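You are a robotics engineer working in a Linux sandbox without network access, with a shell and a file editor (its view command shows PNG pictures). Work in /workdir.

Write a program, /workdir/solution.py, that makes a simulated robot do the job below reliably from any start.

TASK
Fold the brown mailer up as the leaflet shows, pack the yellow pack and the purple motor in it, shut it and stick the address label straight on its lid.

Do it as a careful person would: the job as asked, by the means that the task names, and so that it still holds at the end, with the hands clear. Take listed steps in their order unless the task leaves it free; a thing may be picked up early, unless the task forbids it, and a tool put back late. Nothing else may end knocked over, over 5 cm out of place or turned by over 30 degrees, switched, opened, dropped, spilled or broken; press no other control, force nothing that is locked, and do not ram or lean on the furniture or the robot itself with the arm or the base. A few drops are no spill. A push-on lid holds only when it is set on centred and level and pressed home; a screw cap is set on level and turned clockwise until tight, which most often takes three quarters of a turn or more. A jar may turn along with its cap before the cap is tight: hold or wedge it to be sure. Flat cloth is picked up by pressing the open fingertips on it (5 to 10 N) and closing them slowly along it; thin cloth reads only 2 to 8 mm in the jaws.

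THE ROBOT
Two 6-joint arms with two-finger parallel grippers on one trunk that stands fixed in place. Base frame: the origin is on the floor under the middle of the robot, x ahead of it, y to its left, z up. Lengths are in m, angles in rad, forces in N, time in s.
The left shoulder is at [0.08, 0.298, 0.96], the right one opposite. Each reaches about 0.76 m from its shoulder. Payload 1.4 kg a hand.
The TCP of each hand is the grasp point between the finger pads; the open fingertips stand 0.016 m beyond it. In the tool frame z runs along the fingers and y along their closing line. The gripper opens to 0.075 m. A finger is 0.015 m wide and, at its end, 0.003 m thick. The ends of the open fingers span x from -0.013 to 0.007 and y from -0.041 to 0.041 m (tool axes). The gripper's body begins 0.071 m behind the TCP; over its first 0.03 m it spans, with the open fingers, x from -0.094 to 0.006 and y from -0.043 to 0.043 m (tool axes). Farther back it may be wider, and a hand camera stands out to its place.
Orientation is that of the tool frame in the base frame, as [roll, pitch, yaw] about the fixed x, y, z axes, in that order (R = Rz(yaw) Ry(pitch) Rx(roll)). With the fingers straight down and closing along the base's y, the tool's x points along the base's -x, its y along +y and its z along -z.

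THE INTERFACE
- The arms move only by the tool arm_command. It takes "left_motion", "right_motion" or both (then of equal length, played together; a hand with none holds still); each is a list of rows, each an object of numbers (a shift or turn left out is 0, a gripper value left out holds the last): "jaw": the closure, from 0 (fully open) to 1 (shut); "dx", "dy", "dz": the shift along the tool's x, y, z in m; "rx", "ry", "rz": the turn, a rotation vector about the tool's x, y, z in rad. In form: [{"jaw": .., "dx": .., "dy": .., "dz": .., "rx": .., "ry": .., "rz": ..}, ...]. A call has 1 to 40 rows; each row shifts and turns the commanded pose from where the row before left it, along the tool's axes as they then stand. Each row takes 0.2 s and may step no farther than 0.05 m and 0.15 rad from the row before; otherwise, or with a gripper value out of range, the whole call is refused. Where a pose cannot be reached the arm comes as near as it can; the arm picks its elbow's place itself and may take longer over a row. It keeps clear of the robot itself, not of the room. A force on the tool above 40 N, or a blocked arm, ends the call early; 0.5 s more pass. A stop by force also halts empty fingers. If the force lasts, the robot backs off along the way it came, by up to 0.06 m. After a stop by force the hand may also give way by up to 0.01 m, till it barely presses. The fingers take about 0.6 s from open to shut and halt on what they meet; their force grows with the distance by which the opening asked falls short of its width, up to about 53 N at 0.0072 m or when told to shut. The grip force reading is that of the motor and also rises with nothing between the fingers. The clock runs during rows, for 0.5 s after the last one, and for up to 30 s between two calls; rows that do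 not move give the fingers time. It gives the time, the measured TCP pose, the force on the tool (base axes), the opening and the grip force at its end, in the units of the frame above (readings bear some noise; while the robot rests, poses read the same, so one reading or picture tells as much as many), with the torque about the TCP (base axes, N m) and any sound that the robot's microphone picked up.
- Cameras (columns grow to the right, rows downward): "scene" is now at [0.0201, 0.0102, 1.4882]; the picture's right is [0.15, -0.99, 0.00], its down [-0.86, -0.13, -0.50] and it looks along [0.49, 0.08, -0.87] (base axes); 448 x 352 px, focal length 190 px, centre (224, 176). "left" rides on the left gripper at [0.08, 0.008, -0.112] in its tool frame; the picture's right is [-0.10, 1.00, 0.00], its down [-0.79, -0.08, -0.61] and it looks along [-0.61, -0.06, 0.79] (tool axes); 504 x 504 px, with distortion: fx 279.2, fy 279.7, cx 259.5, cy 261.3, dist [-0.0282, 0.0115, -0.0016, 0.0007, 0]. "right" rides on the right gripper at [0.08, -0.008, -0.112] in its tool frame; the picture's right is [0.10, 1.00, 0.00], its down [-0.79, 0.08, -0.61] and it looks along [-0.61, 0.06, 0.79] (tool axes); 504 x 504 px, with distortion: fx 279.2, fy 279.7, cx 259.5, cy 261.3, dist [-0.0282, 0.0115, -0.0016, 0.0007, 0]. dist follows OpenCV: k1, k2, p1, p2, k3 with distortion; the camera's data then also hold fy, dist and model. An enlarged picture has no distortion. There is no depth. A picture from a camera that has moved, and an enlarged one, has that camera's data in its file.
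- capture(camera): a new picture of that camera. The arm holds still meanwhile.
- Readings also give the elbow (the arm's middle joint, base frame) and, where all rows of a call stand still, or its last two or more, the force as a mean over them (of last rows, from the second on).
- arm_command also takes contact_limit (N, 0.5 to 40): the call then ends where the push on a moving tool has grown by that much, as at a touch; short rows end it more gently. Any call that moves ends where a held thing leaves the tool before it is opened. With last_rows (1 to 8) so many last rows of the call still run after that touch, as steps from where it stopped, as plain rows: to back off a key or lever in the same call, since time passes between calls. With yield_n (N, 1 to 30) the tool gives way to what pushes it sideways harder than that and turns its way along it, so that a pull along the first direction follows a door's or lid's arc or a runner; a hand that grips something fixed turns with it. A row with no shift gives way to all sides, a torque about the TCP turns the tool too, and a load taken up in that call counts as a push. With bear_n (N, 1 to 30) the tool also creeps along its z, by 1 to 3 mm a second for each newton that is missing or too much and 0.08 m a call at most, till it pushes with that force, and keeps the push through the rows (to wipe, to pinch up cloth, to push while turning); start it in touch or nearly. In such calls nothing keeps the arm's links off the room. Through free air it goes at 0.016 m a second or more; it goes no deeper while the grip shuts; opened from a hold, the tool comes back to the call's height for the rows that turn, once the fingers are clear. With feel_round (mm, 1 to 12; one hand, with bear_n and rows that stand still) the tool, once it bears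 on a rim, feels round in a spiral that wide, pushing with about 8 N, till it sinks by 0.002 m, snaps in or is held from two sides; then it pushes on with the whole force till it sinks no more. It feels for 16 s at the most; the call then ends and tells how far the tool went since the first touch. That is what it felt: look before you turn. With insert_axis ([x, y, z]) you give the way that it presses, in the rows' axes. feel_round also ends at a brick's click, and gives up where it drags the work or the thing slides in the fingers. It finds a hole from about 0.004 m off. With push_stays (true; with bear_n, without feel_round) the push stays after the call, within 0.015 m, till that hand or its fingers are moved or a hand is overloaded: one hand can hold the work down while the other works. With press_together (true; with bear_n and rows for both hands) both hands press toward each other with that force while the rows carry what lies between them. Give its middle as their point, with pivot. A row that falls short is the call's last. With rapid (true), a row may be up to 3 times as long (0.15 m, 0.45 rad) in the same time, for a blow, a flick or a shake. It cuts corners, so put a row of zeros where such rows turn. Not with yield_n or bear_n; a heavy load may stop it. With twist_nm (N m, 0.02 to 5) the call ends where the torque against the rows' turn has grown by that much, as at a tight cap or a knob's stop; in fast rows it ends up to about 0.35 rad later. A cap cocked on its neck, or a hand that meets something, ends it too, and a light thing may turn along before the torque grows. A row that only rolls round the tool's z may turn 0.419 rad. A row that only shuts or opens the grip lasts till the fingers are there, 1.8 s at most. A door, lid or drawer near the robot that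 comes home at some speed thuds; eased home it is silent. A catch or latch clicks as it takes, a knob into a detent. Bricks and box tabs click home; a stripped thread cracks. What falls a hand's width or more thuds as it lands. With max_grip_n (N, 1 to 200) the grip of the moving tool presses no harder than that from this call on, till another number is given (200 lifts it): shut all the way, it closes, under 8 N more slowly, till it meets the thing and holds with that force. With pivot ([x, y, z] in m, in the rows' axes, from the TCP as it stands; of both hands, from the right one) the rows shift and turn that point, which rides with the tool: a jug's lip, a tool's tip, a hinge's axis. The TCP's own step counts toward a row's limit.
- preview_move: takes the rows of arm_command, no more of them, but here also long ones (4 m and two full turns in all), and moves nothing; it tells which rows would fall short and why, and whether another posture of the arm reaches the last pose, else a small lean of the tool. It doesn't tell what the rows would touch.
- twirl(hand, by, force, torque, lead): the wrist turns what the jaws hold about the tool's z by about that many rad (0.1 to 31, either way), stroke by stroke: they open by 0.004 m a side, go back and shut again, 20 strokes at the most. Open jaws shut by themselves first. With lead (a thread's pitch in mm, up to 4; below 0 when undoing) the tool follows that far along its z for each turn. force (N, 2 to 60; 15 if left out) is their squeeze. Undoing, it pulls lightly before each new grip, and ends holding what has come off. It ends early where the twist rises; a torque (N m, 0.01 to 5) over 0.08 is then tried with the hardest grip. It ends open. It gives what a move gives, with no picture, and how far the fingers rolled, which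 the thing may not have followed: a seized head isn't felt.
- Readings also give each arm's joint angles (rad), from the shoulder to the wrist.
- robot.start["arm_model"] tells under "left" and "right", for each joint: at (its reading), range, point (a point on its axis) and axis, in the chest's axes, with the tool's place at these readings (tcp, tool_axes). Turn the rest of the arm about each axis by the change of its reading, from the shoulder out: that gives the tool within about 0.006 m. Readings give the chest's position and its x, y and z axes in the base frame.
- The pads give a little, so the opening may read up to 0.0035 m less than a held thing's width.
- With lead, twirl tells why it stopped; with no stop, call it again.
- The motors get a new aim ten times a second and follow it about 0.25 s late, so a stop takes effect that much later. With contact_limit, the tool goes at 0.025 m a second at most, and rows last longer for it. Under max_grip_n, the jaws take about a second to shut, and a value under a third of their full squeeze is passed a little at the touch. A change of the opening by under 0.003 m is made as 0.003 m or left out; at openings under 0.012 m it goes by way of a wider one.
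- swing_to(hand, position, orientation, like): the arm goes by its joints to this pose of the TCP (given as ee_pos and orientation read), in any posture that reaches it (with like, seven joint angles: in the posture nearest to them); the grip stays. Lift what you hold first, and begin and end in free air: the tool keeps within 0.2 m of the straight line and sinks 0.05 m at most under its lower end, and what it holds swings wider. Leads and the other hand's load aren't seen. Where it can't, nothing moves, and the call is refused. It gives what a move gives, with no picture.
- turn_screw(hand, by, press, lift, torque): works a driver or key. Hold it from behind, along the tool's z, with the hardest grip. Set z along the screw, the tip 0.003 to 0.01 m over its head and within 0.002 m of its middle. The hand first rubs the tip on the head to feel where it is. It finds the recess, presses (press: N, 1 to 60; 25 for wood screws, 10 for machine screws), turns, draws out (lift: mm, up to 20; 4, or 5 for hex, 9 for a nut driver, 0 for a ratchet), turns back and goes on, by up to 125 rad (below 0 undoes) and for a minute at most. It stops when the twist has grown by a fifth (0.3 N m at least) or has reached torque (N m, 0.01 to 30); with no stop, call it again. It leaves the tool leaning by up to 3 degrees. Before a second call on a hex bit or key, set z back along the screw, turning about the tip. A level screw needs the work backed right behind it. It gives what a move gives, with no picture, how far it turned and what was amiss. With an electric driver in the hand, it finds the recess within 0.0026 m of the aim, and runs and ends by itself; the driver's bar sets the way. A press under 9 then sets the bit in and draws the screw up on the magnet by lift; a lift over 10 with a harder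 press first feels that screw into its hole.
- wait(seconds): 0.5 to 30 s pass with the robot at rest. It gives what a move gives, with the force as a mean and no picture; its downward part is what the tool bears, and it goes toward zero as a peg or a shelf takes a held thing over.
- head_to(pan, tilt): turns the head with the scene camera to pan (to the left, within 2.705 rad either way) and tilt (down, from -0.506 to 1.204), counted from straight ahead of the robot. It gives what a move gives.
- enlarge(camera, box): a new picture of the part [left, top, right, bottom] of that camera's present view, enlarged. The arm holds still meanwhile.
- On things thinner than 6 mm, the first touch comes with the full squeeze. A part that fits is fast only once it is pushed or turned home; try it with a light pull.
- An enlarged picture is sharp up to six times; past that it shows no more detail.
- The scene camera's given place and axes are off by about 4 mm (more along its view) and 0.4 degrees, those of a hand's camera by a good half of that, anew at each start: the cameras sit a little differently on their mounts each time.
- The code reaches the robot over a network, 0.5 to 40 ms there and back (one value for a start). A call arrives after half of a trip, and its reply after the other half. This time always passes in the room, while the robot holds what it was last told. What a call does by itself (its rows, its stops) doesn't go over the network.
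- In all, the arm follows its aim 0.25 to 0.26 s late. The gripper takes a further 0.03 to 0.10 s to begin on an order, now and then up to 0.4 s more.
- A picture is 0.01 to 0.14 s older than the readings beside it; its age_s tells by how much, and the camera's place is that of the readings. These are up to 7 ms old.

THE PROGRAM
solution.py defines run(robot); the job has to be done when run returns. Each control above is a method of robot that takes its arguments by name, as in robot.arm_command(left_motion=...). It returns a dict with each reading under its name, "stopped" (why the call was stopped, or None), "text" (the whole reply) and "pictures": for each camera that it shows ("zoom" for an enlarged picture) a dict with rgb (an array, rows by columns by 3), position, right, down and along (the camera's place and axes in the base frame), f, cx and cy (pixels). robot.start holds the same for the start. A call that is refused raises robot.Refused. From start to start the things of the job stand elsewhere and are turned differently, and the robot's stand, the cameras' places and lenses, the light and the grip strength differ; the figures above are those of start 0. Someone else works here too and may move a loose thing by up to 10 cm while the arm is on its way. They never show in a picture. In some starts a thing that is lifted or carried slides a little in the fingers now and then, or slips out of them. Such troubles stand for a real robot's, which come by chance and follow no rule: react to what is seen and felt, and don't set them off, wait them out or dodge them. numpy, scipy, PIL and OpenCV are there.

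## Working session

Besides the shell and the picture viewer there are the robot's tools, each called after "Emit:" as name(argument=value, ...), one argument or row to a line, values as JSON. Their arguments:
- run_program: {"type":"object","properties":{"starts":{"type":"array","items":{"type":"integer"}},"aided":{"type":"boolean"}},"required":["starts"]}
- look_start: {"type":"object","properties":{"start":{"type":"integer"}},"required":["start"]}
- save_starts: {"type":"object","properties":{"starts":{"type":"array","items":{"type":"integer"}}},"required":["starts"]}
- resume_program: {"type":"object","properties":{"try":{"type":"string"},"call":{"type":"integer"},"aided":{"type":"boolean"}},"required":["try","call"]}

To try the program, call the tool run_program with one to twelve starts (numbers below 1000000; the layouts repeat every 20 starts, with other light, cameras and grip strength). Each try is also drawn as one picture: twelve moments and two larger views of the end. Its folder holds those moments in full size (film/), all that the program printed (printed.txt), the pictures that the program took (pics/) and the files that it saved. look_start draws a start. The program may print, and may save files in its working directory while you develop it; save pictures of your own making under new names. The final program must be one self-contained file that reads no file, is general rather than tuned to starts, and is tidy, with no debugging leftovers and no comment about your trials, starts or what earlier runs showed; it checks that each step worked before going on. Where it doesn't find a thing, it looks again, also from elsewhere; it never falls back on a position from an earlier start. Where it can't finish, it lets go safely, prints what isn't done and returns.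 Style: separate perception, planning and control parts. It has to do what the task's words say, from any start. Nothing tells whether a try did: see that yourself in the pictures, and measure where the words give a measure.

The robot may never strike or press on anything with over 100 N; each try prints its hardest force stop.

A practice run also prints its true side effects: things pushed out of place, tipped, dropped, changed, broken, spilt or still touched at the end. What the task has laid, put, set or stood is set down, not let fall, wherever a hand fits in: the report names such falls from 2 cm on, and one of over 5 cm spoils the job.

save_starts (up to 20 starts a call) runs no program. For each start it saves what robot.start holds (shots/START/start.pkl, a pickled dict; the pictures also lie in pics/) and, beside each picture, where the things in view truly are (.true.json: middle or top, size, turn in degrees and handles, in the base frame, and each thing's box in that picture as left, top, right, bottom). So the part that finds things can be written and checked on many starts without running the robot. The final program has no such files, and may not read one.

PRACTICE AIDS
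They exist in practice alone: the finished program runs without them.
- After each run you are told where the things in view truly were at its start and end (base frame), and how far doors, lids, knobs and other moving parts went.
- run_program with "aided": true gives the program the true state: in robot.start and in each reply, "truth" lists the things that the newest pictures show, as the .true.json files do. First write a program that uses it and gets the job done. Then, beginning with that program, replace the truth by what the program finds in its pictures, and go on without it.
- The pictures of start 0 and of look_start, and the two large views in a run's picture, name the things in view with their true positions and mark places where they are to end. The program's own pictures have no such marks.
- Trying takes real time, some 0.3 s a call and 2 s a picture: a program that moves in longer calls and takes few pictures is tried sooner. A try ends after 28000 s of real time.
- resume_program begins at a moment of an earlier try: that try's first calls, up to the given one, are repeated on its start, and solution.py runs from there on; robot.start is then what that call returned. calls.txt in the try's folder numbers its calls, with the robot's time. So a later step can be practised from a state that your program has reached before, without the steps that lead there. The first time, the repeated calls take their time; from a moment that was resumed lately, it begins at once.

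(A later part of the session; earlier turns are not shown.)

```bash
cd /workdir && sed -n 1,330p src/h_job.py
```

```text
# ======================================================================================
# The job, step by step
# ======================================================================================
class Job:
    def plan(self, what, script_of, ranges_of, dislike=None, hands=HANDS):
        """The script for a piece of work, with the working hand and the values that leave the most room."""
        found = {hand: choose(self.arms, lambda **values: script_of(hand, **values), ranges_of(hand), dislike, self.attempt)
                 for hand in hands}
        hand = min(found, key=lambda hand: found[hand][2])
        values, self.room, self.cost = found[hand]
        self.best = hand, values
        if self.room < -0.002:
            raise Trouble("no room to " + what)
        return script_of(hand, **values)

    def perform(self, script):
        self.hands.travel(script.stages[0].ways, self.scene)
        legs = []
        stages = [stage for stage in script.stages[1:] if stage.step]
        for stage in stages:
            if stage.free:
                self.hands.travel({hand: w for hand, w in stage.ways.items() if w is not self.hands.way[hand]}, stage.scene, stage.load)
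                continue
            legs.append((stage.ways, stage.step))
            if stage.pause is not None or stage.settle or stage is stages[-1]:
                self.hands.follow(legs, **({"max_grip_n": stage.grip} if stage.grip else {}))
                legs, self.scene = [], stage.scene
                if stage.settle:
                    self.hands.settle(script.hand)
                if stage.pause:
                    self.hands.wait(stage.pause)
                self.note(script.stages.index(stage))
                if stage.check:
                    stage.check()

    def home_bearing(self, hand):
        """The direction from the mailer to an arm's foot, in the mailer's frame."""
        u, v, _ = apply(inv(self.scene.box), self.arms[hand].base)
        return np.degrees(np.arctan2(v, u))

    def stance(self, hand, prefix="", tilt=(0, 48)):
        """Ranges of heading, tilt and roll that suit an arm."""
        home = self.home_bearing(hand)
        return {prefix + "heading": (home + 50, home + 310), prefix + "tilt": tilt, prefix + "roll": (home - 125, home + 125)}

    def pin(self, hand, tilt=(-35, 48)):
        """Ranges of heading and tilt for the hand that holds the card down while this one works."""
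        home = self.home_bearing(other_than(hand))
        return {"hold_heading": (home + 55, home + 305), "hold_tilt": tilt}

    def resting(self, hand):
        y = np.clip(self.scene.box[1, 3] + self.arms[hand].side * 0.33, -0.48, 0.52)
        return Way(pose([0.3, y, self.scene.floor + 0.19], DOWN), 0.02)

    def clear_view(self):
        away = [hand for hand in HANDS if np.linalg.norm(self.hands.pose(hand)[:3, 3] - self.resting(hand).T[:3, 3]) > 0.04]
        if away:
            self.hands.travel({hand: self.resting(hand) for hand in away}, self.scene)

    def caught(self, hand, direction):
        """A check that a finger has not run on in the direction in which it pushes."""
        def check():
            if self.hands.miss(hand) @ direction > 0.014:
                raise Trouble("the edge slipped off the finger")
        return check

    def arrived(self, hand, within, otherwise):
        def check():
            if np.linalg.norm(self.hands.miss(hand)) > within:
                raise Trouble(otherwise)
        return check

    def gripped(self, hand, what):
        def check():
            if self.hands.opening(hand) < 0.0012:
                raise Trouble(f"the jaws missed the {what}")
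        return check

    # ---- front and back wall ---------------------------------------------------------
    def raise_front(self, scooped=36, top=82):
        """Pins the back wall, scoops the front edge up and takes it in the jaws; then bends the back crease and the
        front one far enough for a finger to get under the walls."""
        scene = self.scene.laid_flat()
        box, forward, start = scene.box, scene.box[:3, 1], max(scene.angles["back"], 0)
        tipped = lambda angle, **angles: scene.but(box @ turn_about(BACK_CREASE, -X * rad(angle)), back=angle, **angles)
        low, rest = 10, 38

        def script_of(hand, scoop_u, scoop_flip, u, flip, slant, skew, hold_u, hold_v, hold_heading, hold_tilt):
            def scoop(angle, load=1.0):
                return scooping(box, BACK_CREASE + vec(scoop_u, 0, 0), -Y, 0.168, angle, aim(90, 6, 90 + 90 * np.sign(scoop_flip)),
                                0.024, load * 5.5, load * min(angle / 8, 1.4))

            def fold(tip, angle, force=(0, 0, 0)):
                then = tipped(tip, front=angle)
                return pinching(then.panel("front"), place, 90 + skew, flip).pushing(then.box[:3, :3] @ force), None, then

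            place = vec(u, -0.094, 0)
            grip = pinching(tipped(low).box @ turn_about(place, vec(-rad(slant), 0, 0)), place, 90 + skew, flip, 0.05)
            hold = straddling(box, hold_u, hold_v + 0.032 * abs(cos(hold_heading)), hold_heading, hold_tilt)
            before = scoop(0, 0).moved(-0.009 * forward)
            s = Script(hand, tipped(start), ["front", "front_earL", "front_earR"])
            s.via(before.moved(0.025 * Z), hold.moved(0.025 * Z))
            s.via(before.moved(0.002 * Z), hold.moved(0.003 * Z), step=0.012)
            s.via(before.pushing(-3 * Z), hold.pushing(-16 * Z), pause=0)
            s.via(scoop(0, 0).pushing(forward - 5 * Z), step=0.004)
            s.via(scoop(0).pushing(5.5 * forward - 6 * Z), hold.pushing(-16 * Z - 2 * forward), pause=0)
            s.add(scoop(0))
            for angle in (1, 4, 10, 20):
                s.via(scoop(angle), step=0.009)
            s.add(scoop(scooped), None, tipped(scooped), step=0.009, pause=0, check=self.caught(hand, forward))
            s.via(scoop(22, 0.5), hold.pushing(-16 * Z), step=0.03)
            s.via(scoop(low, 0.1), None, tipped(low), step=0.03)
            s.via(scoop(low, 0).moved(-0.008 * forward))
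            s.add(grip.backed(0.03), step=0.03)
            s.add(grip, pause=0)
            s.via(fold(14, 42)[0].opened(0.018), step=0.01)
            s.add(*fold(14, 42), pause=0.5)
            s.via(*fold(35, 28, 2.4 * Z), step=0.03)
            s.via(*fold(55, 20, 2.4 * Z), step=0.03)
            s.add(*fold(top, 16, 2.4 * Z), step=0.03, pause=6)
            s.via(*fold(55, 22), step=0.03)
            s.via(None, hold)
            s.via(None, hold.backed(0.04), step=0.03)
            s.add(None, hold.moved(0.1 * Z + 0.12 * self.arms[other_than(hand)].side * Y), step=0.035, pause=0)
            s.via(*fold(40, 35), step=0.03)
            s.via(*fold(20, 50), step=0.03)
            for angle in (70, 92):
                then = scene.but(back=rest, front=angle)
                s.add(pinching(then.panel("front"), place, 90 + skew, flip).pushing(-3 * Z), None, then, step=0.03)
            s.stages[-1].pause = 2
            done = pinching(scene.but(front=70).panel("front"), place, 90 + skew, flip)
            s.via(done)
            s.via(done.opened(0.05))
            s.via(done.opened(0.05).backed(0.05), None, scene.but(back=rest, front=48), step=0.03)
            return s

        self.perform(self.plan("raise the front wall", script_of, lambda hand: dict(
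            scoop_u=(-0.07, 0.07), scoop_flip=(-1, 1), u=(-0.062, 0.062), flip=(-1, 1), slant=(25, 48), skew=(-45, 45),
            hold_u=(-0.06, 0.06), hold_v=(0.078, 0.108), **self.pin(hand)),
            lambda scoop_u, u, hold_u, skew, **_: 0.05 * abs(scoop_u - hold_u) + 0.01 * (abs(u) < 0.028)
            + 0.01 * (abs(scoop_u) < 0.022) + 3e-5 * abs(skew)))

    def press_flat(self, script, work, hold, force):
        """Stages that set the holding fingers on the card, which may stand tipped, and press it down."""
        ends = apply(hold.T, [(0, y * hold.opening / 2, TIP[2]) for y in (-1, 1)])
        rise = apply(self.scene.box @ inv(script.scene.box), ends) - ends
        rise = np.where(rise[..., 0, 2:] > rise[..., 1, 2:], rise[..., 0, :], rise[..., 1, :])
        script.add(work, hold.moved(rise + 0.03 * Z), self.scene)
        script.via(None, hold.moved(rise + 0.004 * Z), step=0.015)
        script.via(None, hold.moved(0.002 * Z), step=0.012)
        script.via(None, hold.pushing(-force * Z), self.scene.laid_flat(), pause=0)

    def sweep(self, script, name, at, angles, away, dwell, or_else=lambda angle: ()):
        """Stages in which shut fingers bend a crease through these angles, hold it there and let it spring back."""
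        scene, start, top = script.scene, angles[0], angles[-1]
        end = SET_SHARE * top
        script.add(at(start))
        for k, angle in enumerate(angles[1:], 1):
            script.add(at(angle, np.clip((angle - start) / 30, 0, 1)), None, scene.but(**{name: angle}),
                       pause=dwell if angle == top else None)
            for angles_then in or_else(angle):
                script.or_else(**angles_then)
        for angle in np.linspace(top, end - 8, 5)[1:]:
            script.via(at(angle), step=0.03)
        script.add(at(end - 8).backed(away), None, scene.but(**{name: end}), step=0.03)

    def crease_front(self, top=144):
        """Bends the front wall right over, so that it springs back to upright."""
        scene = self.scene.laid_flat()
        angles = np.linspace(scene.angles["front"] - 4, top, 7)

        def script_of(hand, u, heading, tilt, roll, follow, hold_u, hold_v, hold_heading, hold_tilt):
            def at(angle, load=0.0):
                R = scene.box[:3, :3] @ rot(-X * rad(follow * (angle - top))[..., None]) @ aim(heading, tilt, roll)
                return sweeping(scene.but(front=angle).panel("front"), FRONT_AND_EARS, -side * u, -0.103, R,
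                                load * np.interp(angle, [125, top], [3.8, 11]))
            side, s = self.arms[hand].side, Script(hand, scene, ["front"])
            hold = straddling(scene.box, side * hold_u, hold_v - 0.022 * abs(cos(hold_heading)), hold_heading, hold_tilt, 0.04)
            self.press_flat(s, at(angles[0]).backed(0.04), hold, 20)
            self.sweep(s, "front", at, angles, 0.04, 12)
            s.via(None, hold)
            s.via(None, hold.moved(0.05 * Z))
            return s

        self.perform(self.plan("fold the front wall", script_of, lambda hand: dict(
            u=(0.022, 0.065), follow=(0, 0.4), hold_u=(-0.02, 0.07), hold_v=(0.03, 0.043), **self.stance(hand, tilt=(10, 55)),
            **self.pin(hand)),
            lambda u, hold_u, heading, tilt, **_: 0.15 * (u + hold_u) + 3e-4 * np.maximum(30 - tilt * sin(heading), 0)))

    def crease_back(self, top=147):
        """Bends the back wall right over, by the lid and at last by its own rim, so that it springs back to upright."""
        scene = self.scene.laid_flat()
        angles = np.r_[np.linspace(scene.angles["back"] - 4, 95, 4), 110, 122, 133]

        def script_of(hand, first_u, last_u, first_v, last_v, follow, heading, tilt, roll, hold_u, hold_heading, hold_tilt, **last):
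            def at(angle, load=0.0, slid=0.0):
                stance = between((heading, tilt, roll), last.values(), slid)
                R = scene.box[:3, :3] @ rot(X * rad((1 - slid) * follow * (angle - top))[..., None]) @ aim(*stance)
                u, v = between((first_u, first_v), (last_u, last_v), np.interp(angle, [angles[0], 100], [0, 1]))
                v = v + slid * (0.106 - v)
                return sweeping(scene.but(back=angle).panel("lid"), LID_AND_WINGS, -side * u, v, R, load * 0.24 / (v - 0.0515))
            side, s = self.arms[hand].side, Script(hand, scene, ["lid", "back", "wingL", "wingR"])
            hold = straddling(scene.box, side * hold_u, 0, hold_heading, hold_tilt, 0.072)
            self.press_flat(s, at(angles[0]).backed(0.07), hold, 22)
            s.add(at(angles[0]))
            for angle in angles[1:]:
                s.add(at(angle, np.clip((angle - angles[0]) / 30, 0, 1)), None, scene.but(back=angle))
            for slid in (0.5, 1):
                w = at(131, 0.9, slid)
                s.add(w.pushing(w.force - 0.45 * np.linalg.norm(w.force, axis=-1)[..., None] * s.scene.panel("back")[:3, 1]))
            s.add(at(top, 0, 1).pushing(scene.box[:3, :3] @ [0, -4.5, -13.5]), None, scene.but(back=top), pause=14)
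            s.via(at(133, 1, 1), step=0.03)
            s.via(at(133, 1, 0.5), step=0.03)
            for angle in np.linspace(133, 72, 5):
                s.via(at(angle, 0.5 * (angle > 100)), step=0.03)
            s.add(at(72).backed(0.07), None, scene.but(back=80), step=0.03)
            s.via(None, hold)
            s.via(None, hold.moved(0.05 * Z))
            return s

        self.perform(self.plan("fold the back wall", script_of, lambda hand: dict(
            first_u=(0.05, 0.095), last_u=(0, 0.062), first_v=(0.165, 0.19), last_v=(0.16, 0.2), follow=(0, 0.5), hold_u=(0.14, 0.195),
            **self.stance(hand, tilt=(30, 70)), **self.pin(hand, (-48, 48)), **self.stance(hand, "last_", (0, 50))),
            lambda first_u, last_u, last_v, hold_u, heading, roll, last_heading, last_roll, **_:
            0.15 * first_u + 0.02 * (last_u + hold_u) / (last_v - 0.05) + 2e-5 * (abs(heading - last_heading) + abs(roll - last_roll))))

    # ---- ears and side walls ---------------------------------------------------------
    def hold_front(self, script, work, hold_u, hold_skew, hold_flip, upright=88):
        """Stages that take the front wall in the jaws, set it upright and press it on the board; gives the last ones."""
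        scene = script.scene
        place = vec(self.arms[script.hand].side * hold_u, -0.094, 0)
        grip, hold = (pinching(scene.but(front=angle).panel("front"), place, 90 + hold_skew, hold_flip)
                      for angle in (scene.angles["front"], upright))
        script.touched = {**script.touched, other_than(script.hand): ["front"]}
        script.add(work, grip.opened(0.03).backed(0.045))
        script.add(None, grip.opened(0.03), pause=0)
        script.via(None, grip, pause=0.5, check=self.gripped(other_than(script.hand), "front wall"))
        script.via(None, hold.pushing(-12 * Z), scene.but(front=upright), pause=0)
        return hold, grip, grip.opened(0.03), grip.opened(0.03).backed(0.05)

    HOLD_FRONT = dict(hold_u=(0.028, 0.055), hold_skew=(-50, 50), hold_flip=(-1, 1))

    def fold_ear(self, wall, tag, top=156):
        """Pushes an ear in until it nearly lies on its wall, so that it springs back to square."""
        scene, name = self.scene.laid_flat(), wall + "_ear" + tag
        side, end = 1 if tag == "R" else -1, 1 if wall == "back" else -1
        angles = np.linspace(scene.angles[name] - 10, top, 8)
        leant = scene.angles["back"]
        parts = [part * (side, end) for part in (rectangle(0.105, 0.127, 0.0545, 0.08 if wall == "back" else 0.099),
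                                                 rectangle(0.06, 0.095, 0.0515, 0.1165), rectangle(0.08, 0.127, 0.092, 0.105))]

        def script_of(hand, v, heading, tilt, roll, last_heading, last_tilt, last_roll, turn_at, **hold):
            def at(angle, load=0.0):
                stance = between((heading, tilt, roll), (last_heading, last_tilt, last_roll), np.clip(0.5 + (angle - turn_at) / 130, 0, 1))
                then = scene.but(front=88, back=np.interp(angle, [80, 130], [leant + 6, 66]), **{name: angle})
                return sweeping(then.panel(name), OUTLINES[name], side * 0.115, end * v, scene.box[:3, :3] @ aim(*stance), load * 2.3,
                                parts[:2 + (wall == "back")])
            s = Script(hand, scene, [name])
            release = self.hold_front(s, at(angles[0]).backed(0.06), **hold)
            self.sweep(s, name, at, angles, 0.07, 2, lambda angle: [{"back": leant + 12 if angle < 110 else 60}][:wall == "back"])
            for w in release:
                s.via(None, w)
            return s

        self.perform(self.plan("fold the " + name, script_of, lambda hand: dict(
            **self.HOLD_FRONT, **self.stance(hand, tilt=(0, 58)), **self.stance(hand, "last_"), turn_at=(50, 100), v=(0.064, 0.074)),
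            lambda v, heading, roll, last_heading, last_roll, tilt, last_tilt, **_:
            0.05 * v + 1e-5 * (abs(heading - last_heading) + abs(roll - last_roll) + tilt + last_tilt), [HANDS[side > 0]]))

    def set_back_wall(self, goal):
        """The back crease has some friction: a push on a wing, from behind or from the front, sets the wall's lean."""
        scene = self.scene.laid_flat()
        face = np.sign(goal - scene.angles["back"])
        start = scene.angles["back"] - 9 * face

        def script_of(hand, u, heading, tilt, roll, **hold):
            def at(angle, push=0.0):
                frame = scene.but(back=angle).panel(wing) @ np.diag([face, 1, face, 1])
                return sweeping(frame, OUTLINES[wing] * (face, 1), face * side * u, 0.172, scene.box[:3, :3] @ aim(heading, tilt, roll), push)
            side = -self.arms[hand].side
            wing = "wing" + "LR"[int(side > 0)]
            s = Script(hand, scene, [wing])
            release = self.hold_front(s, at(start).backed(0.05), **hold)
            s.add(at(start))
            s.add(at(goal, 0.5), None, s.scene.but(back=goal), step=0.008, pause=1)
            s.add(at(goal - 13 * face), step=0.006)
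            s.add(at(goal - 13 * face).backed(0.05))
            for w in release:
                s.via(None, w)
            return s

        self.perform(self.plan("set the back wall's lean", script_of, lambda hand: dict(
            **self.HOLD_FRONT, u=(0.1, 0.115), **self.stance(hand, tilt=(20, 70))), lambda u, **_: 0.1 * u))

    def roll_side(self, tag):
        """Tips the mailer to get a finger under a side flap, stands the flap against the ears and rolls it over them:
        one finger bends the inner wall down while the other backs the outer wall, until the tab clicks home."""
        scene, side = self.scene.laid_flat(), 1 if tag == "R" else -1
        box, inward = scene.box, -side * scene.box[:3, 0]
        names = [part + tag for part in ("outer", "top", "inner")]
        rest, kink = scene.angles[names[0]], scene.angles[names[1]] + scene.angles[names[2]]
        first = max(rest, 24)
        flat = rest + kink / 2 < first
        tipping = box @ pose(0.016 * Z) @ turn_about(-side * 0.083 * X, -side * Y * rad(8)) @ inv(box)

        def script_of(hand, v, lean, first_lean, first_across, across, **hold):
            def bent(outer, over):
                return s.scene.but(box, **dict(zip(names, (outer, min(0.7 * over, 90), max(0.3 * over, over - 90)))))

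            def pushed(outer, over, load=1.0):
                tilt, leant = between((first_across, first_lean), (across, lean), np.interp(outer + over - kink, [62, 102], [0, 1]))
                shut = sweeping(bent(outer, over).panel(names[2]), OUTLINES[names[2]], side * 0.199, v,
                                box[:3, :3] @ leaning(-side * tilt, leant), load * np.interp(over, [kink, kink + 50], [1.2, 2.8]))
                return with_one_finger(shut, np.interp(outer + over - kink, [36, 67], [0.012, 0.07]), inward)

            def straddled(over, gap, tilt, lever):
                tip = apply(panel_pose(names[2], bent(90, over).angles), vec(side * (0.155 + lever), 0, -CARD / 2))
                opening = (0.0845 + gap - side * tip[0]) / cos(tilt)
                R = leaning(-side * tilt, lean)
                return way(box, vec(tip[0], v, tip[2]), R, opening, pad(R, opening, side * X), -(2 + sin(over)) * Z)

            s = Script(hand, scene, names + ["front_ear" + tag, "back_ear" + tag])
            under = pushed(first - 0.1 * kink, kink - 5 - 0.1 * kink, 0)
            outside = under.moved(-0.04 * inward)
            release = self.hold_front(s, outside.moved(0.02 * Z), **hold)
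            held = release[0]
            if flat:
                s.via(None, held)
```

```bash
cd /workdir && sed -n 330,620p src/h_job.py
```

```text
                s.via(None, held)
                s.add(outside, Way(tipping @ held.T), s.scene.but(tipping @ box))
                s.add(under)
                s.add(pushed(first, kink + 10), held.pushing(-2 * Z), bent(first, kink + 10), step=0.008, pause=0)
            else:
                s.add(under)
            s.via(None, held.pushing(-12 * Z), pause=0)
            for outer in np.linspace(first, 91, 5)[1:]:
                s.add(pushed(outer, kink + 12), None, bent(outer, kink + 12))
            for over in (45, 70, 88):
                if over > kink + 12:
                    s.add(pushed(90, over), None, bent(90, over), step=0.012)
            for over, gap, tilt, lever in ((112, 0.004, 18, 0.036), (130, 0.004, 10, 0.041), (150, 0.003, 3, 0.046)):
                s.add(straddled(over, gap, tilt, lever), None, bent(90, over), step=0.008)
            s.stages[-1].pause, s.stages[-1].check = 0, self.arrived(hand, 0.02, "the fingers did not get round the side wall")
            s.via(straddled(160, 0.002, 0, 0.049), pause=0)
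            s.via(straddled(168, 0.001, -2, 0.052), pause=0)
            home = straddled(180, 0.001, -3, 0.05)
            s.via(home.opened(0.014), pause=0)
            s.add(home.opened(0.009), None, bent(90, 180), step=0.004, pause=0, check=lambda: self.stroke_home(hand, tag, home, inward))
            clear = home.opened(0.03).moved(0.01 * inward)
            s.via(clear, pause=0)
            s.add(clear.backed(0.095), pause=0)
            for w in release:
                s.via(None, w, pause=0)
            return s

        self.perform(self.plan("roll the side wall", script_of, lambda hand: dict(
            v=(-0.025, 0.005), lean=(0, 45), first_lean=(0, 35), first_across=(45, 58), across=(25, 40), **self.HOLD_FRONT),
            lambda v, lean, **_: 0.1 * abs(v) + 1e-4 * lean, [HANDS[side > 0]]))

    def stroke_home(self, hand, tag, home, inward):
        """The inner finger pushes the inner wall out over its slot and strokes it down, until the tab clicks."""
        self.hands.sounds.clear()
        top, low = home.opened(0.018), home.opened(0.018).moved(-0.006 * Z)
        for push in (6, 8, 10):
            self.hands.go(hand, top, top.pushing(-push * inward), low.pushing(-push * (inward + 0.6 * Z)), step=0.003)
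            self.note("stroke")
            self.hands.go(hand, low.pushing(-4 * (inward + Z)))
            self.note("eased")
            if "click" in self.hands.sounds:
                self.clicked.add(tag)
                return
            self.hands.go(hand, low.moved(0.002 * inward), top.moved(0.002 * inward))

    def seat_side(self, tag):
        """Presses on the top of a rolled side wall, which sends its tab right home."""
        scene, side = self.scene.laid_flat(), 1 if tag == "R" else -1

        def script_of(hand, v, tilt, flip):
            R = aim(90, tilt, 90 + 90 * np.sign(flip))
            on = way(scene.box, vec(side * 0.079, v, 0.068), R)
            s = Script(hand, scene, [part + tag for part in ("outer", "top", "inner", "front_ear", "back_ear")])
            s.add(on.moved(0.03 * Z), self.resting(other_than(hand)))
            s.add(on.moved(0.003 * Z), step=0.012, pause=0)
            s.via(on.pushing(-15 * Z), pause=0.5)
            s.via(on)
            s.via(on.moved(0.04 * Z))
            return s

        self.perform(self.plan("seat the side wall", script_of, lambda hand: dict(v=(-0.02, 0.0), tilt=(0, 25), flip=(-1, 1)),
                               lambda v, tilt, **_: 0.1 * abs(v) + 1e-4 * tilt, [HANDS[side > 0]]))

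    def latched(self, tag):
        return sum(self.scene.angles[part + tag] for part in ("outer", "top", "inner")) > 255

    # ---- moving the mailer -----------------------------------------------------------
    def carry(self, goal):
        """Takes the mailer by its front wall to a pose on the board."""
        scene = self.scene
        path = lambda share, lift: scene.but(shifted(blend(scene.box, goal, share), lift * Z))
        lift = next((lift for lift in (0.025, 0.06) if min(path(share, lift - 0.02).gap() for share in np.linspace(0, 1, 9)) > 0.012), 0.115)
        droop = 0 if self.latched("L") or self.latched("R") else 10

        def script_of(hand, u, skew, flip):
            def holding(then, front):
                return pinching(then.but(front=front).panel("front"), vec(u, -0.094, 0), 90 + skew, flip)
            front = scene.angles["front"]
            grip, end = holding(scene, front), holding(path(1, 0), front)
            s = Script(hand, scene, ["front"])
            s.add(grip.opened(0.03).backed(0.045), self.resting(other_than(hand)))
            s.add(grip.opened(0.03), pause=0)
            s.via(grip, pause=0.5)
            for share in np.linspace(0, 1, 4):
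                s.add(holding(path(share, lift), front - droop), None, path(share, lift), step=0.025)
            s.add(end, None, path(1, 0), pause=0)
            s.via(end.opened(0.03))
            s.add(end.opened(0.03).backed(0.05))
            return s

        self.perform(self.plan("move the mailer", script_of, lambda hand: dict(u=(-0.06, 0.06), skew=(-50, 50), flip=(-1, 1)),
                               lambda u, skew, **_: 0.01 * (abs(u) < 0.028) + 0.02 * abs(u) + 2e-5 * abs(skew)))

    # ---- the goods -------------------------------------------------------------------
    def move_item(self, name, goal, turns, inside):
        """Takes the pack or the motor and sets it down at a pose, turned by an angle out of a range."""
        scene, item = self.scene, ITEMS[name]
        start, rest = scene.blocks[name][0], scene.placed(name, None)

        def script_of(hand, quarter, tilt, lean, turn, about):
            every = 2 if inside else item["every"]
            quarter = np.floor(quarter / every) * every
            width = np.max(item["widths"][np.int32(quarter) % 2])

            def holding(frame, lean, spare):
                R = rot(vec(0, 0, quarter * np.pi / 2)) @ rot(vec(0, rad(tilt), 0)) @ rot(vec(rad(lean), 0, 0)) @ aim(0, 0, 0)
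                w = way(frame, item["grip"], R, min(width + spare, FULL_OPENING), TIP - 0.005 * Z)
                spared = np.vstack([block_points(*block, 0.008) for block in rest.blocks.values()])
                w.room = np.minimum(0.012 + hand_room(apply(inv(w.T) @ frame, item["spared"]), width, False).min(-1),
                                    0.004 + hand_room(apply(inv(w.T), spared), w.opening, False).min(-1))
                return w

            end = goal @ pose(R=rot(vec(0, 0, rad(turn + item["alike"] * (about > 0)))))
            grip, held, put = holding(start, lean, 0.028), holding(start, 0 * lean, 0), holding(end, 0 * lean, 0.006)
            s = Script(hand, rest)
            s.add(grip.backed(0.05), self.resting(other_than(hand)))
            s.add(grip, step=0.012, settle=True)
            s.via(grip.opened(0), pause=0.5, grip=item["squeeze"], check=self.gripped(hand, name))
            s.add(held.opened(0).moved(0.02 * Z), step=0.008, pause=0)
            s.via(put.opened(0).moved((0.085 if inside else 0.02) * Z), free=True, load=(inv(held.T) @ start, SIZES[name]))
            s.via(put.opened(0).moved(0.007 * Z), step=0.012, settle=True)
            s.via(put.opened(0).pushing(-1.5 * Z), step=0.004, pause=0)
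            s.add(put, pause=0)
            if inside and name == "pack":
                tips, u, v = apply(put.T, TIP), scene.box[:3, 0], scene.box[:3, 1]
                put = Way(turn_about(tips, -v * rad(15)) @ put.T, width + 0.01).moved(0.022 * u + 0.002 * Z)
                s.add(put, step=0.006)
            s.add(put.moved(0.08 * Z), step=0.015, pause=0, grip=200)
            s.via(scene=scene.placed(name, goal @ pose(0.018 * (inside and name == "pack") * -Y)))
            return s

        self.perform(self.plan("move the " + name, script_of, lambda hand: dict(
            quarter=(0, 3.99), tilt=(-58, 58), lean=(-22, 22), turn=turns, about=(-1, 1)),
            lambda lean, tilt, turn, **_: 5e-4 * abs(lean) + 3e-5 * abs(tilt) + 3e-5 * abs(turn), ["left"]))

    def pack(self, name):
        u, v, yaw = ITEMS[name]["seat"]
        self.move_item(name, self.scene.box @ pose([u, v, (CARD + SIZES[name][2]) / 2], rot(Z * rad(yaw))), ITEMS[name]["turns"], True)

    # ---- the lid ---------------------------------------------------------------------
    def fold_tuck(self, top=92):
        """Takes the tuck flap in the jaws and turns it over about its crease, bearing down on the upright lid."""
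        scene = self.scene
        start = scene.angles["tuck"]

        def script_of(hand, u, slant, flip, reach):
            def at(angle, load=0.0):
                then = scene.but(tuck=angle)
                w = pinching(then.panel("tuck"), vec(side * u, 0.216 + reach, 0), -90 - side * slant, flip)
                hinge = apply(inv(w.T) @ then.panel("tuck"), np.array([0, 0.21, 0]))
                return Way(w.T, 0, hinge, -load * then.panel("lid")[:3, 1]), None, then
            side, s = -self.arms[hand].side, Script(hand, scene, ["tuck"])
            grip = at(start)[0].opened(0.03)
            s.add(grip.backed(0.04), self.resting(other_than(hand)))
            s.add(grip, pause=0)
            s.via(grip.opened(0), pause=0.5, check=self.gripped(hand, "tuck flap"))
            for angle in np.linspace(start, top, 6):
                s.add(*at(angle, 4))
            s.stages[-1].pause = 8
            s.via(*at(SET_SHARE * top, 1))
            done = at(SET_SHARE * top)[0].opened(0.03)
            s.via(done)
            s.add(done.backed(0.05))
            return s

        self.perform(self.plan("fold the tuck flap", script_of, lambda hand: dict(
            u=(0, 0.04), slant=(0, 60), flip=(-1, 1), reach=(0.025, 0.038))))

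    def fold_wing(self, tag, top=166):
        """Pushes a wing over until it lies on the lid, so that it springs back to a little past square."""
        scene, name, side = self.scene, "wing" + tag, 1 if tag == "R" else -1
        angles = np.linspace(scene.angles[name] - 10, top, 8)
        parts = [part * (side, 1) for part in (rectangle(0.102, 0.128, 0.145, 0.185), rectangle(0.05, 0.092, 0.1165, 0.216))]

        def script_of(hand, v, heading, tilt, roll, last_heading, last_tilt, last_roll, turn_at, **hold):
            def at(angle, load=0.0):
                stance = between((heading, tilt, roll), (last_heading, last_tilt, last_roll), np.clip(0.5 + (angle - turn_at) / 130, 0, 1))
                then = scene.but(lid=scene.angles["lid"] + 8 * load * cos(angle), **{name: angle})
                return sweeping(then.panel(name), OUTLINES[name], side * 0.112, v, scene.box[:3, :3] @ aim(*stance), load * 3, parts)
            s = Script(hand, scene, [name])
            release = self.hold_front(s, at(angles[0]).backed(0.06), **hold, upright=scene.angles["front"])
            self.sweep(s, name, at, angles, 0.07, 8)
            for w in release:
                s.via(None, w)
            return s

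        self.perform(self.plan("fold the " + name, script_of, lambda hand: dict(
            **self.HOLD_FRONT, **self.stance(hand, tilt=(0, 70)), **self.stance(hand, "last_", (0, 75)), turn_at=(50, 110), v=(0.162, 0.172)),
            lambda v, heading, roll, last_heading, last_roll, tilt, last_tilt, **_:
            0.1 * (v - 0.16) + 1e-5 * (abs(heading - last_heading) + abs(roll - last_roll) + tilt + last_tilt), [HANDS[side > 0]]))

    def shut_lid(self, bent=116):
        """Sets the open jaws astride the tuck's crease: one finger keeps the tuck bent while the other brings the lid
        down, until the tuck is inside the front wall."""
        scene = self.scene
        start, rest = scene.angles["lid"], scene.angles["tuck"]

        def script_of(hand, u, across, flip, first_lean):
            def tool(lean, opening, direction):
                R = rot(vec(rad(first_lean + lean), 0, 0)) @ aim(0, across, 90 + 90 * np.sign(flip))
                return R, opening, pad(R, opening, direction) + vec(TIP_HALF_WIDTH * np.clip(-7 * R[..., 2, 0], -1, 1), 0, 0)

            def astride(lid, tuck, load=1.0, lever=0.038):
                turn, then = 0.8 * np.clip(lid - 22, 0, 35), scene.but(lid=lid, tuck=tuck)
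                under, tip = panel_pose("lid", then.angles), apply(panel_pose("tuck", then.angles), vec(0, 0.216 + lever, -CARD / 2))
                reach = (apply(inv(under), tip)[2] + CARD / 2) / cos(lid - np.mean(first_lean) - turn)
                force = load * vec(0, min(4.2 * sin(lid), 2.2), -max(4.2 * cos(lid), 3.2))
                return way(scene.box, tip + vec(u, 0, 0), *tool(turn, reach if tuck > 95 else 0.055, Y), force), None, then

            def pressing(lid, turn, opening, force):
                then = scene.but(lid=lid, tuck=100)
                under = panel_pose("lid", then.angles)
                return way(scene.box, apply(under, vec(u, 0.18, -CARD / 2)), *tool(turn, opening, -Y), -force * Z), None, then

            s = Script(hand, scene, ["tuck", "lid", "wingL", "wingR", "front"])
            s.add(astride(start, rest - 10, 0, 0.043)[0].moved(0.03 * Z), self.resting(other_than(hand)))
            s.add(*astride(start, rest, 0, 0.043), step=0.01)
            s.add(*astride(start + 6, 92, 0.8, 0.04), step=0.01)
            for lid in (22, 34, 45, 56, 66):
                s.add(*astride(lid, bent), step=0.008)
            s.add(*pressing(74, 20, 0.044, 5), step=0.004)
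            s.add(*pressing(82, 14, 0.05, 5), step=0.004)
            s.add(*pressing(90, 8, 0.056, 6), step=0.004)
            s.add(*pressing(90, 8, 0.056, 12), pause=5)
            s.via(pressing(90, 8, 0.056, 0)[0], pause=0)
            s.via(pressing(90, 0, FULL_OPENING, 0)[0].moved(0.1 * Z), None, scene.but(lid=90, tuck=90))
            return s

        self.perform(self.plan("shut the lid", script_of, lambda hand: dict(
            u=(-0.025, 0.025), across=(-35, 35), flip=(-1, 1), first_lean=(-8, 5)),
            lambda u, across, first_lean, **_: 0.1 * abs(u) + 2e-4 * abs(across) + 2e-4 * abs(first_lean + 4)))

    # ---- the label -------------------------------------------------------------------
    def stick_label(self):
        """Takes the label by the end that stands out of the feeder, peels it off and lays it on the lid, far end first."""
        scene, label, hinge = self.scene, self.label, np.array([0, -0.012, 0])
        goal = scene.box @ LABEL_SEAT

        def script_of(hand, u, slant, skew, flip, last_slant, hold_heading, hold_tilt):
            def holding(frame, slant, lift=0.0, ahead=0.0):
                frame = frame @ pose([0, ahead, lift]) @ turn_about(hinge, vec(-rad(slant), 0, 0))
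                return pinching(frame, place, 90 + skew, flip)
            place = vec(u, -0.031, 0)
            grip = pinching(label @ turn_about(place, vec(-rad(slant), 0, 0)), place, 90 + skew, flip, 0.03)
            hold = straddling(goal @ pose(-CARD / 2 * Z), 0, 0.02, hold_heading, hold_tilt, 0.02)
            s = Script(hand, scene, ["feeder", "lid"], ["lid"])
            s.add(grip.backed(0.04), self.resting(other_than(hand)))
            s.add(grip, step=0.01, settle=True)
            s.via(grip.opened(0.016))
            s.via(holding(label, slant), step=0.005, pause=0.5)
            s.add(holding(label, slant, 0.03, 0.004), step=0.005)
            s.add(holding(label, slant, 0.085, 0.02), step=0.008, pause=0)
            s.add(holding(goal, last_slant, 0.08), step=0.02)
            s.via(holding(goal, last_slant, 0.055 * sin(np.mean(last_slant)) + 0.008, 0.006), step=0.01, settle=True)
            laid = holding(goal, last_slant)
            s.add(laid, step=0.005, pause=0)
            s.add(None, hold.moved(0.04 * Z), free=True)
            s.add(None, hold.moved(0.002 * Z), step=0.01, pause=0)
            s.add(None, hold.pushing(-8 * Z), pause=0)
            below = Way(laid.T, 0.014, pad(laid.T[..., :3, :3], 0.014, Z))
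            below = below.moved(apply(laid.T, TIP) - laid.T[..., :3, 3] - turned(laid.T[..., :3, :3], below.point))
            s.via(below, pause=0)
            s.add(below.moved(-0.03 * goal[:3, 1]), step=0.004, pause=0)
            s.add(below.moved(-0.03 * goal[:3, 1]).backed(0.03), hold)
            s.via(None, hold.moved(0.05 * Z))
            return s

        self.perform(self.plan("stick the label on", script_of, lambda hand: dict(
            u=(-0.015, 0.015), slant=(15, 55), skew=(-60, 60), flip=(-1, 1), last_slant=(20, 50), **self.pin(hand, (0, 48))),
            lambda u, slant, skew, last_slant, **_: 0.1 * abs(u) + 2e-4 * (slant + last_slant) + 1e-4 * abs(skew), ["right"]))

    def smooth_label(self):
        """Presses the label on, row by row from its far end, and with it the lid home."""
        scene, label = self.scene, self.label

        def script_of(hand, tilt, flip):
            s = Script(hand, scene, ["lid"])
            for v in np.linspace(0.03, -0.032, 5):
                R = aim(90, tilt, 90 * np.sign(flip))
                on = way(label, vec(0, v, tip_reach(R, Z)), R, 0.036)
                s.add(on.moved((0.025 if s.stages else 0.04) * Z), self.resting(other_than(hand)))
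                s.via(on.moved(0.002 * Z), step=0.01, pause=0)
                s.via(on.pushing(-12 * Z), pause=0.5)
                s.via(on)
                s.via(on.moved(0.025 * Z))
            return s

        self.perform(self.plan("press the label on", script_of, lambda hand: dict(tilt=(-10, 35), flip=(-1, 1)),
                               lambda tilt, **_: 1e-4 * abs(tilt)))
```

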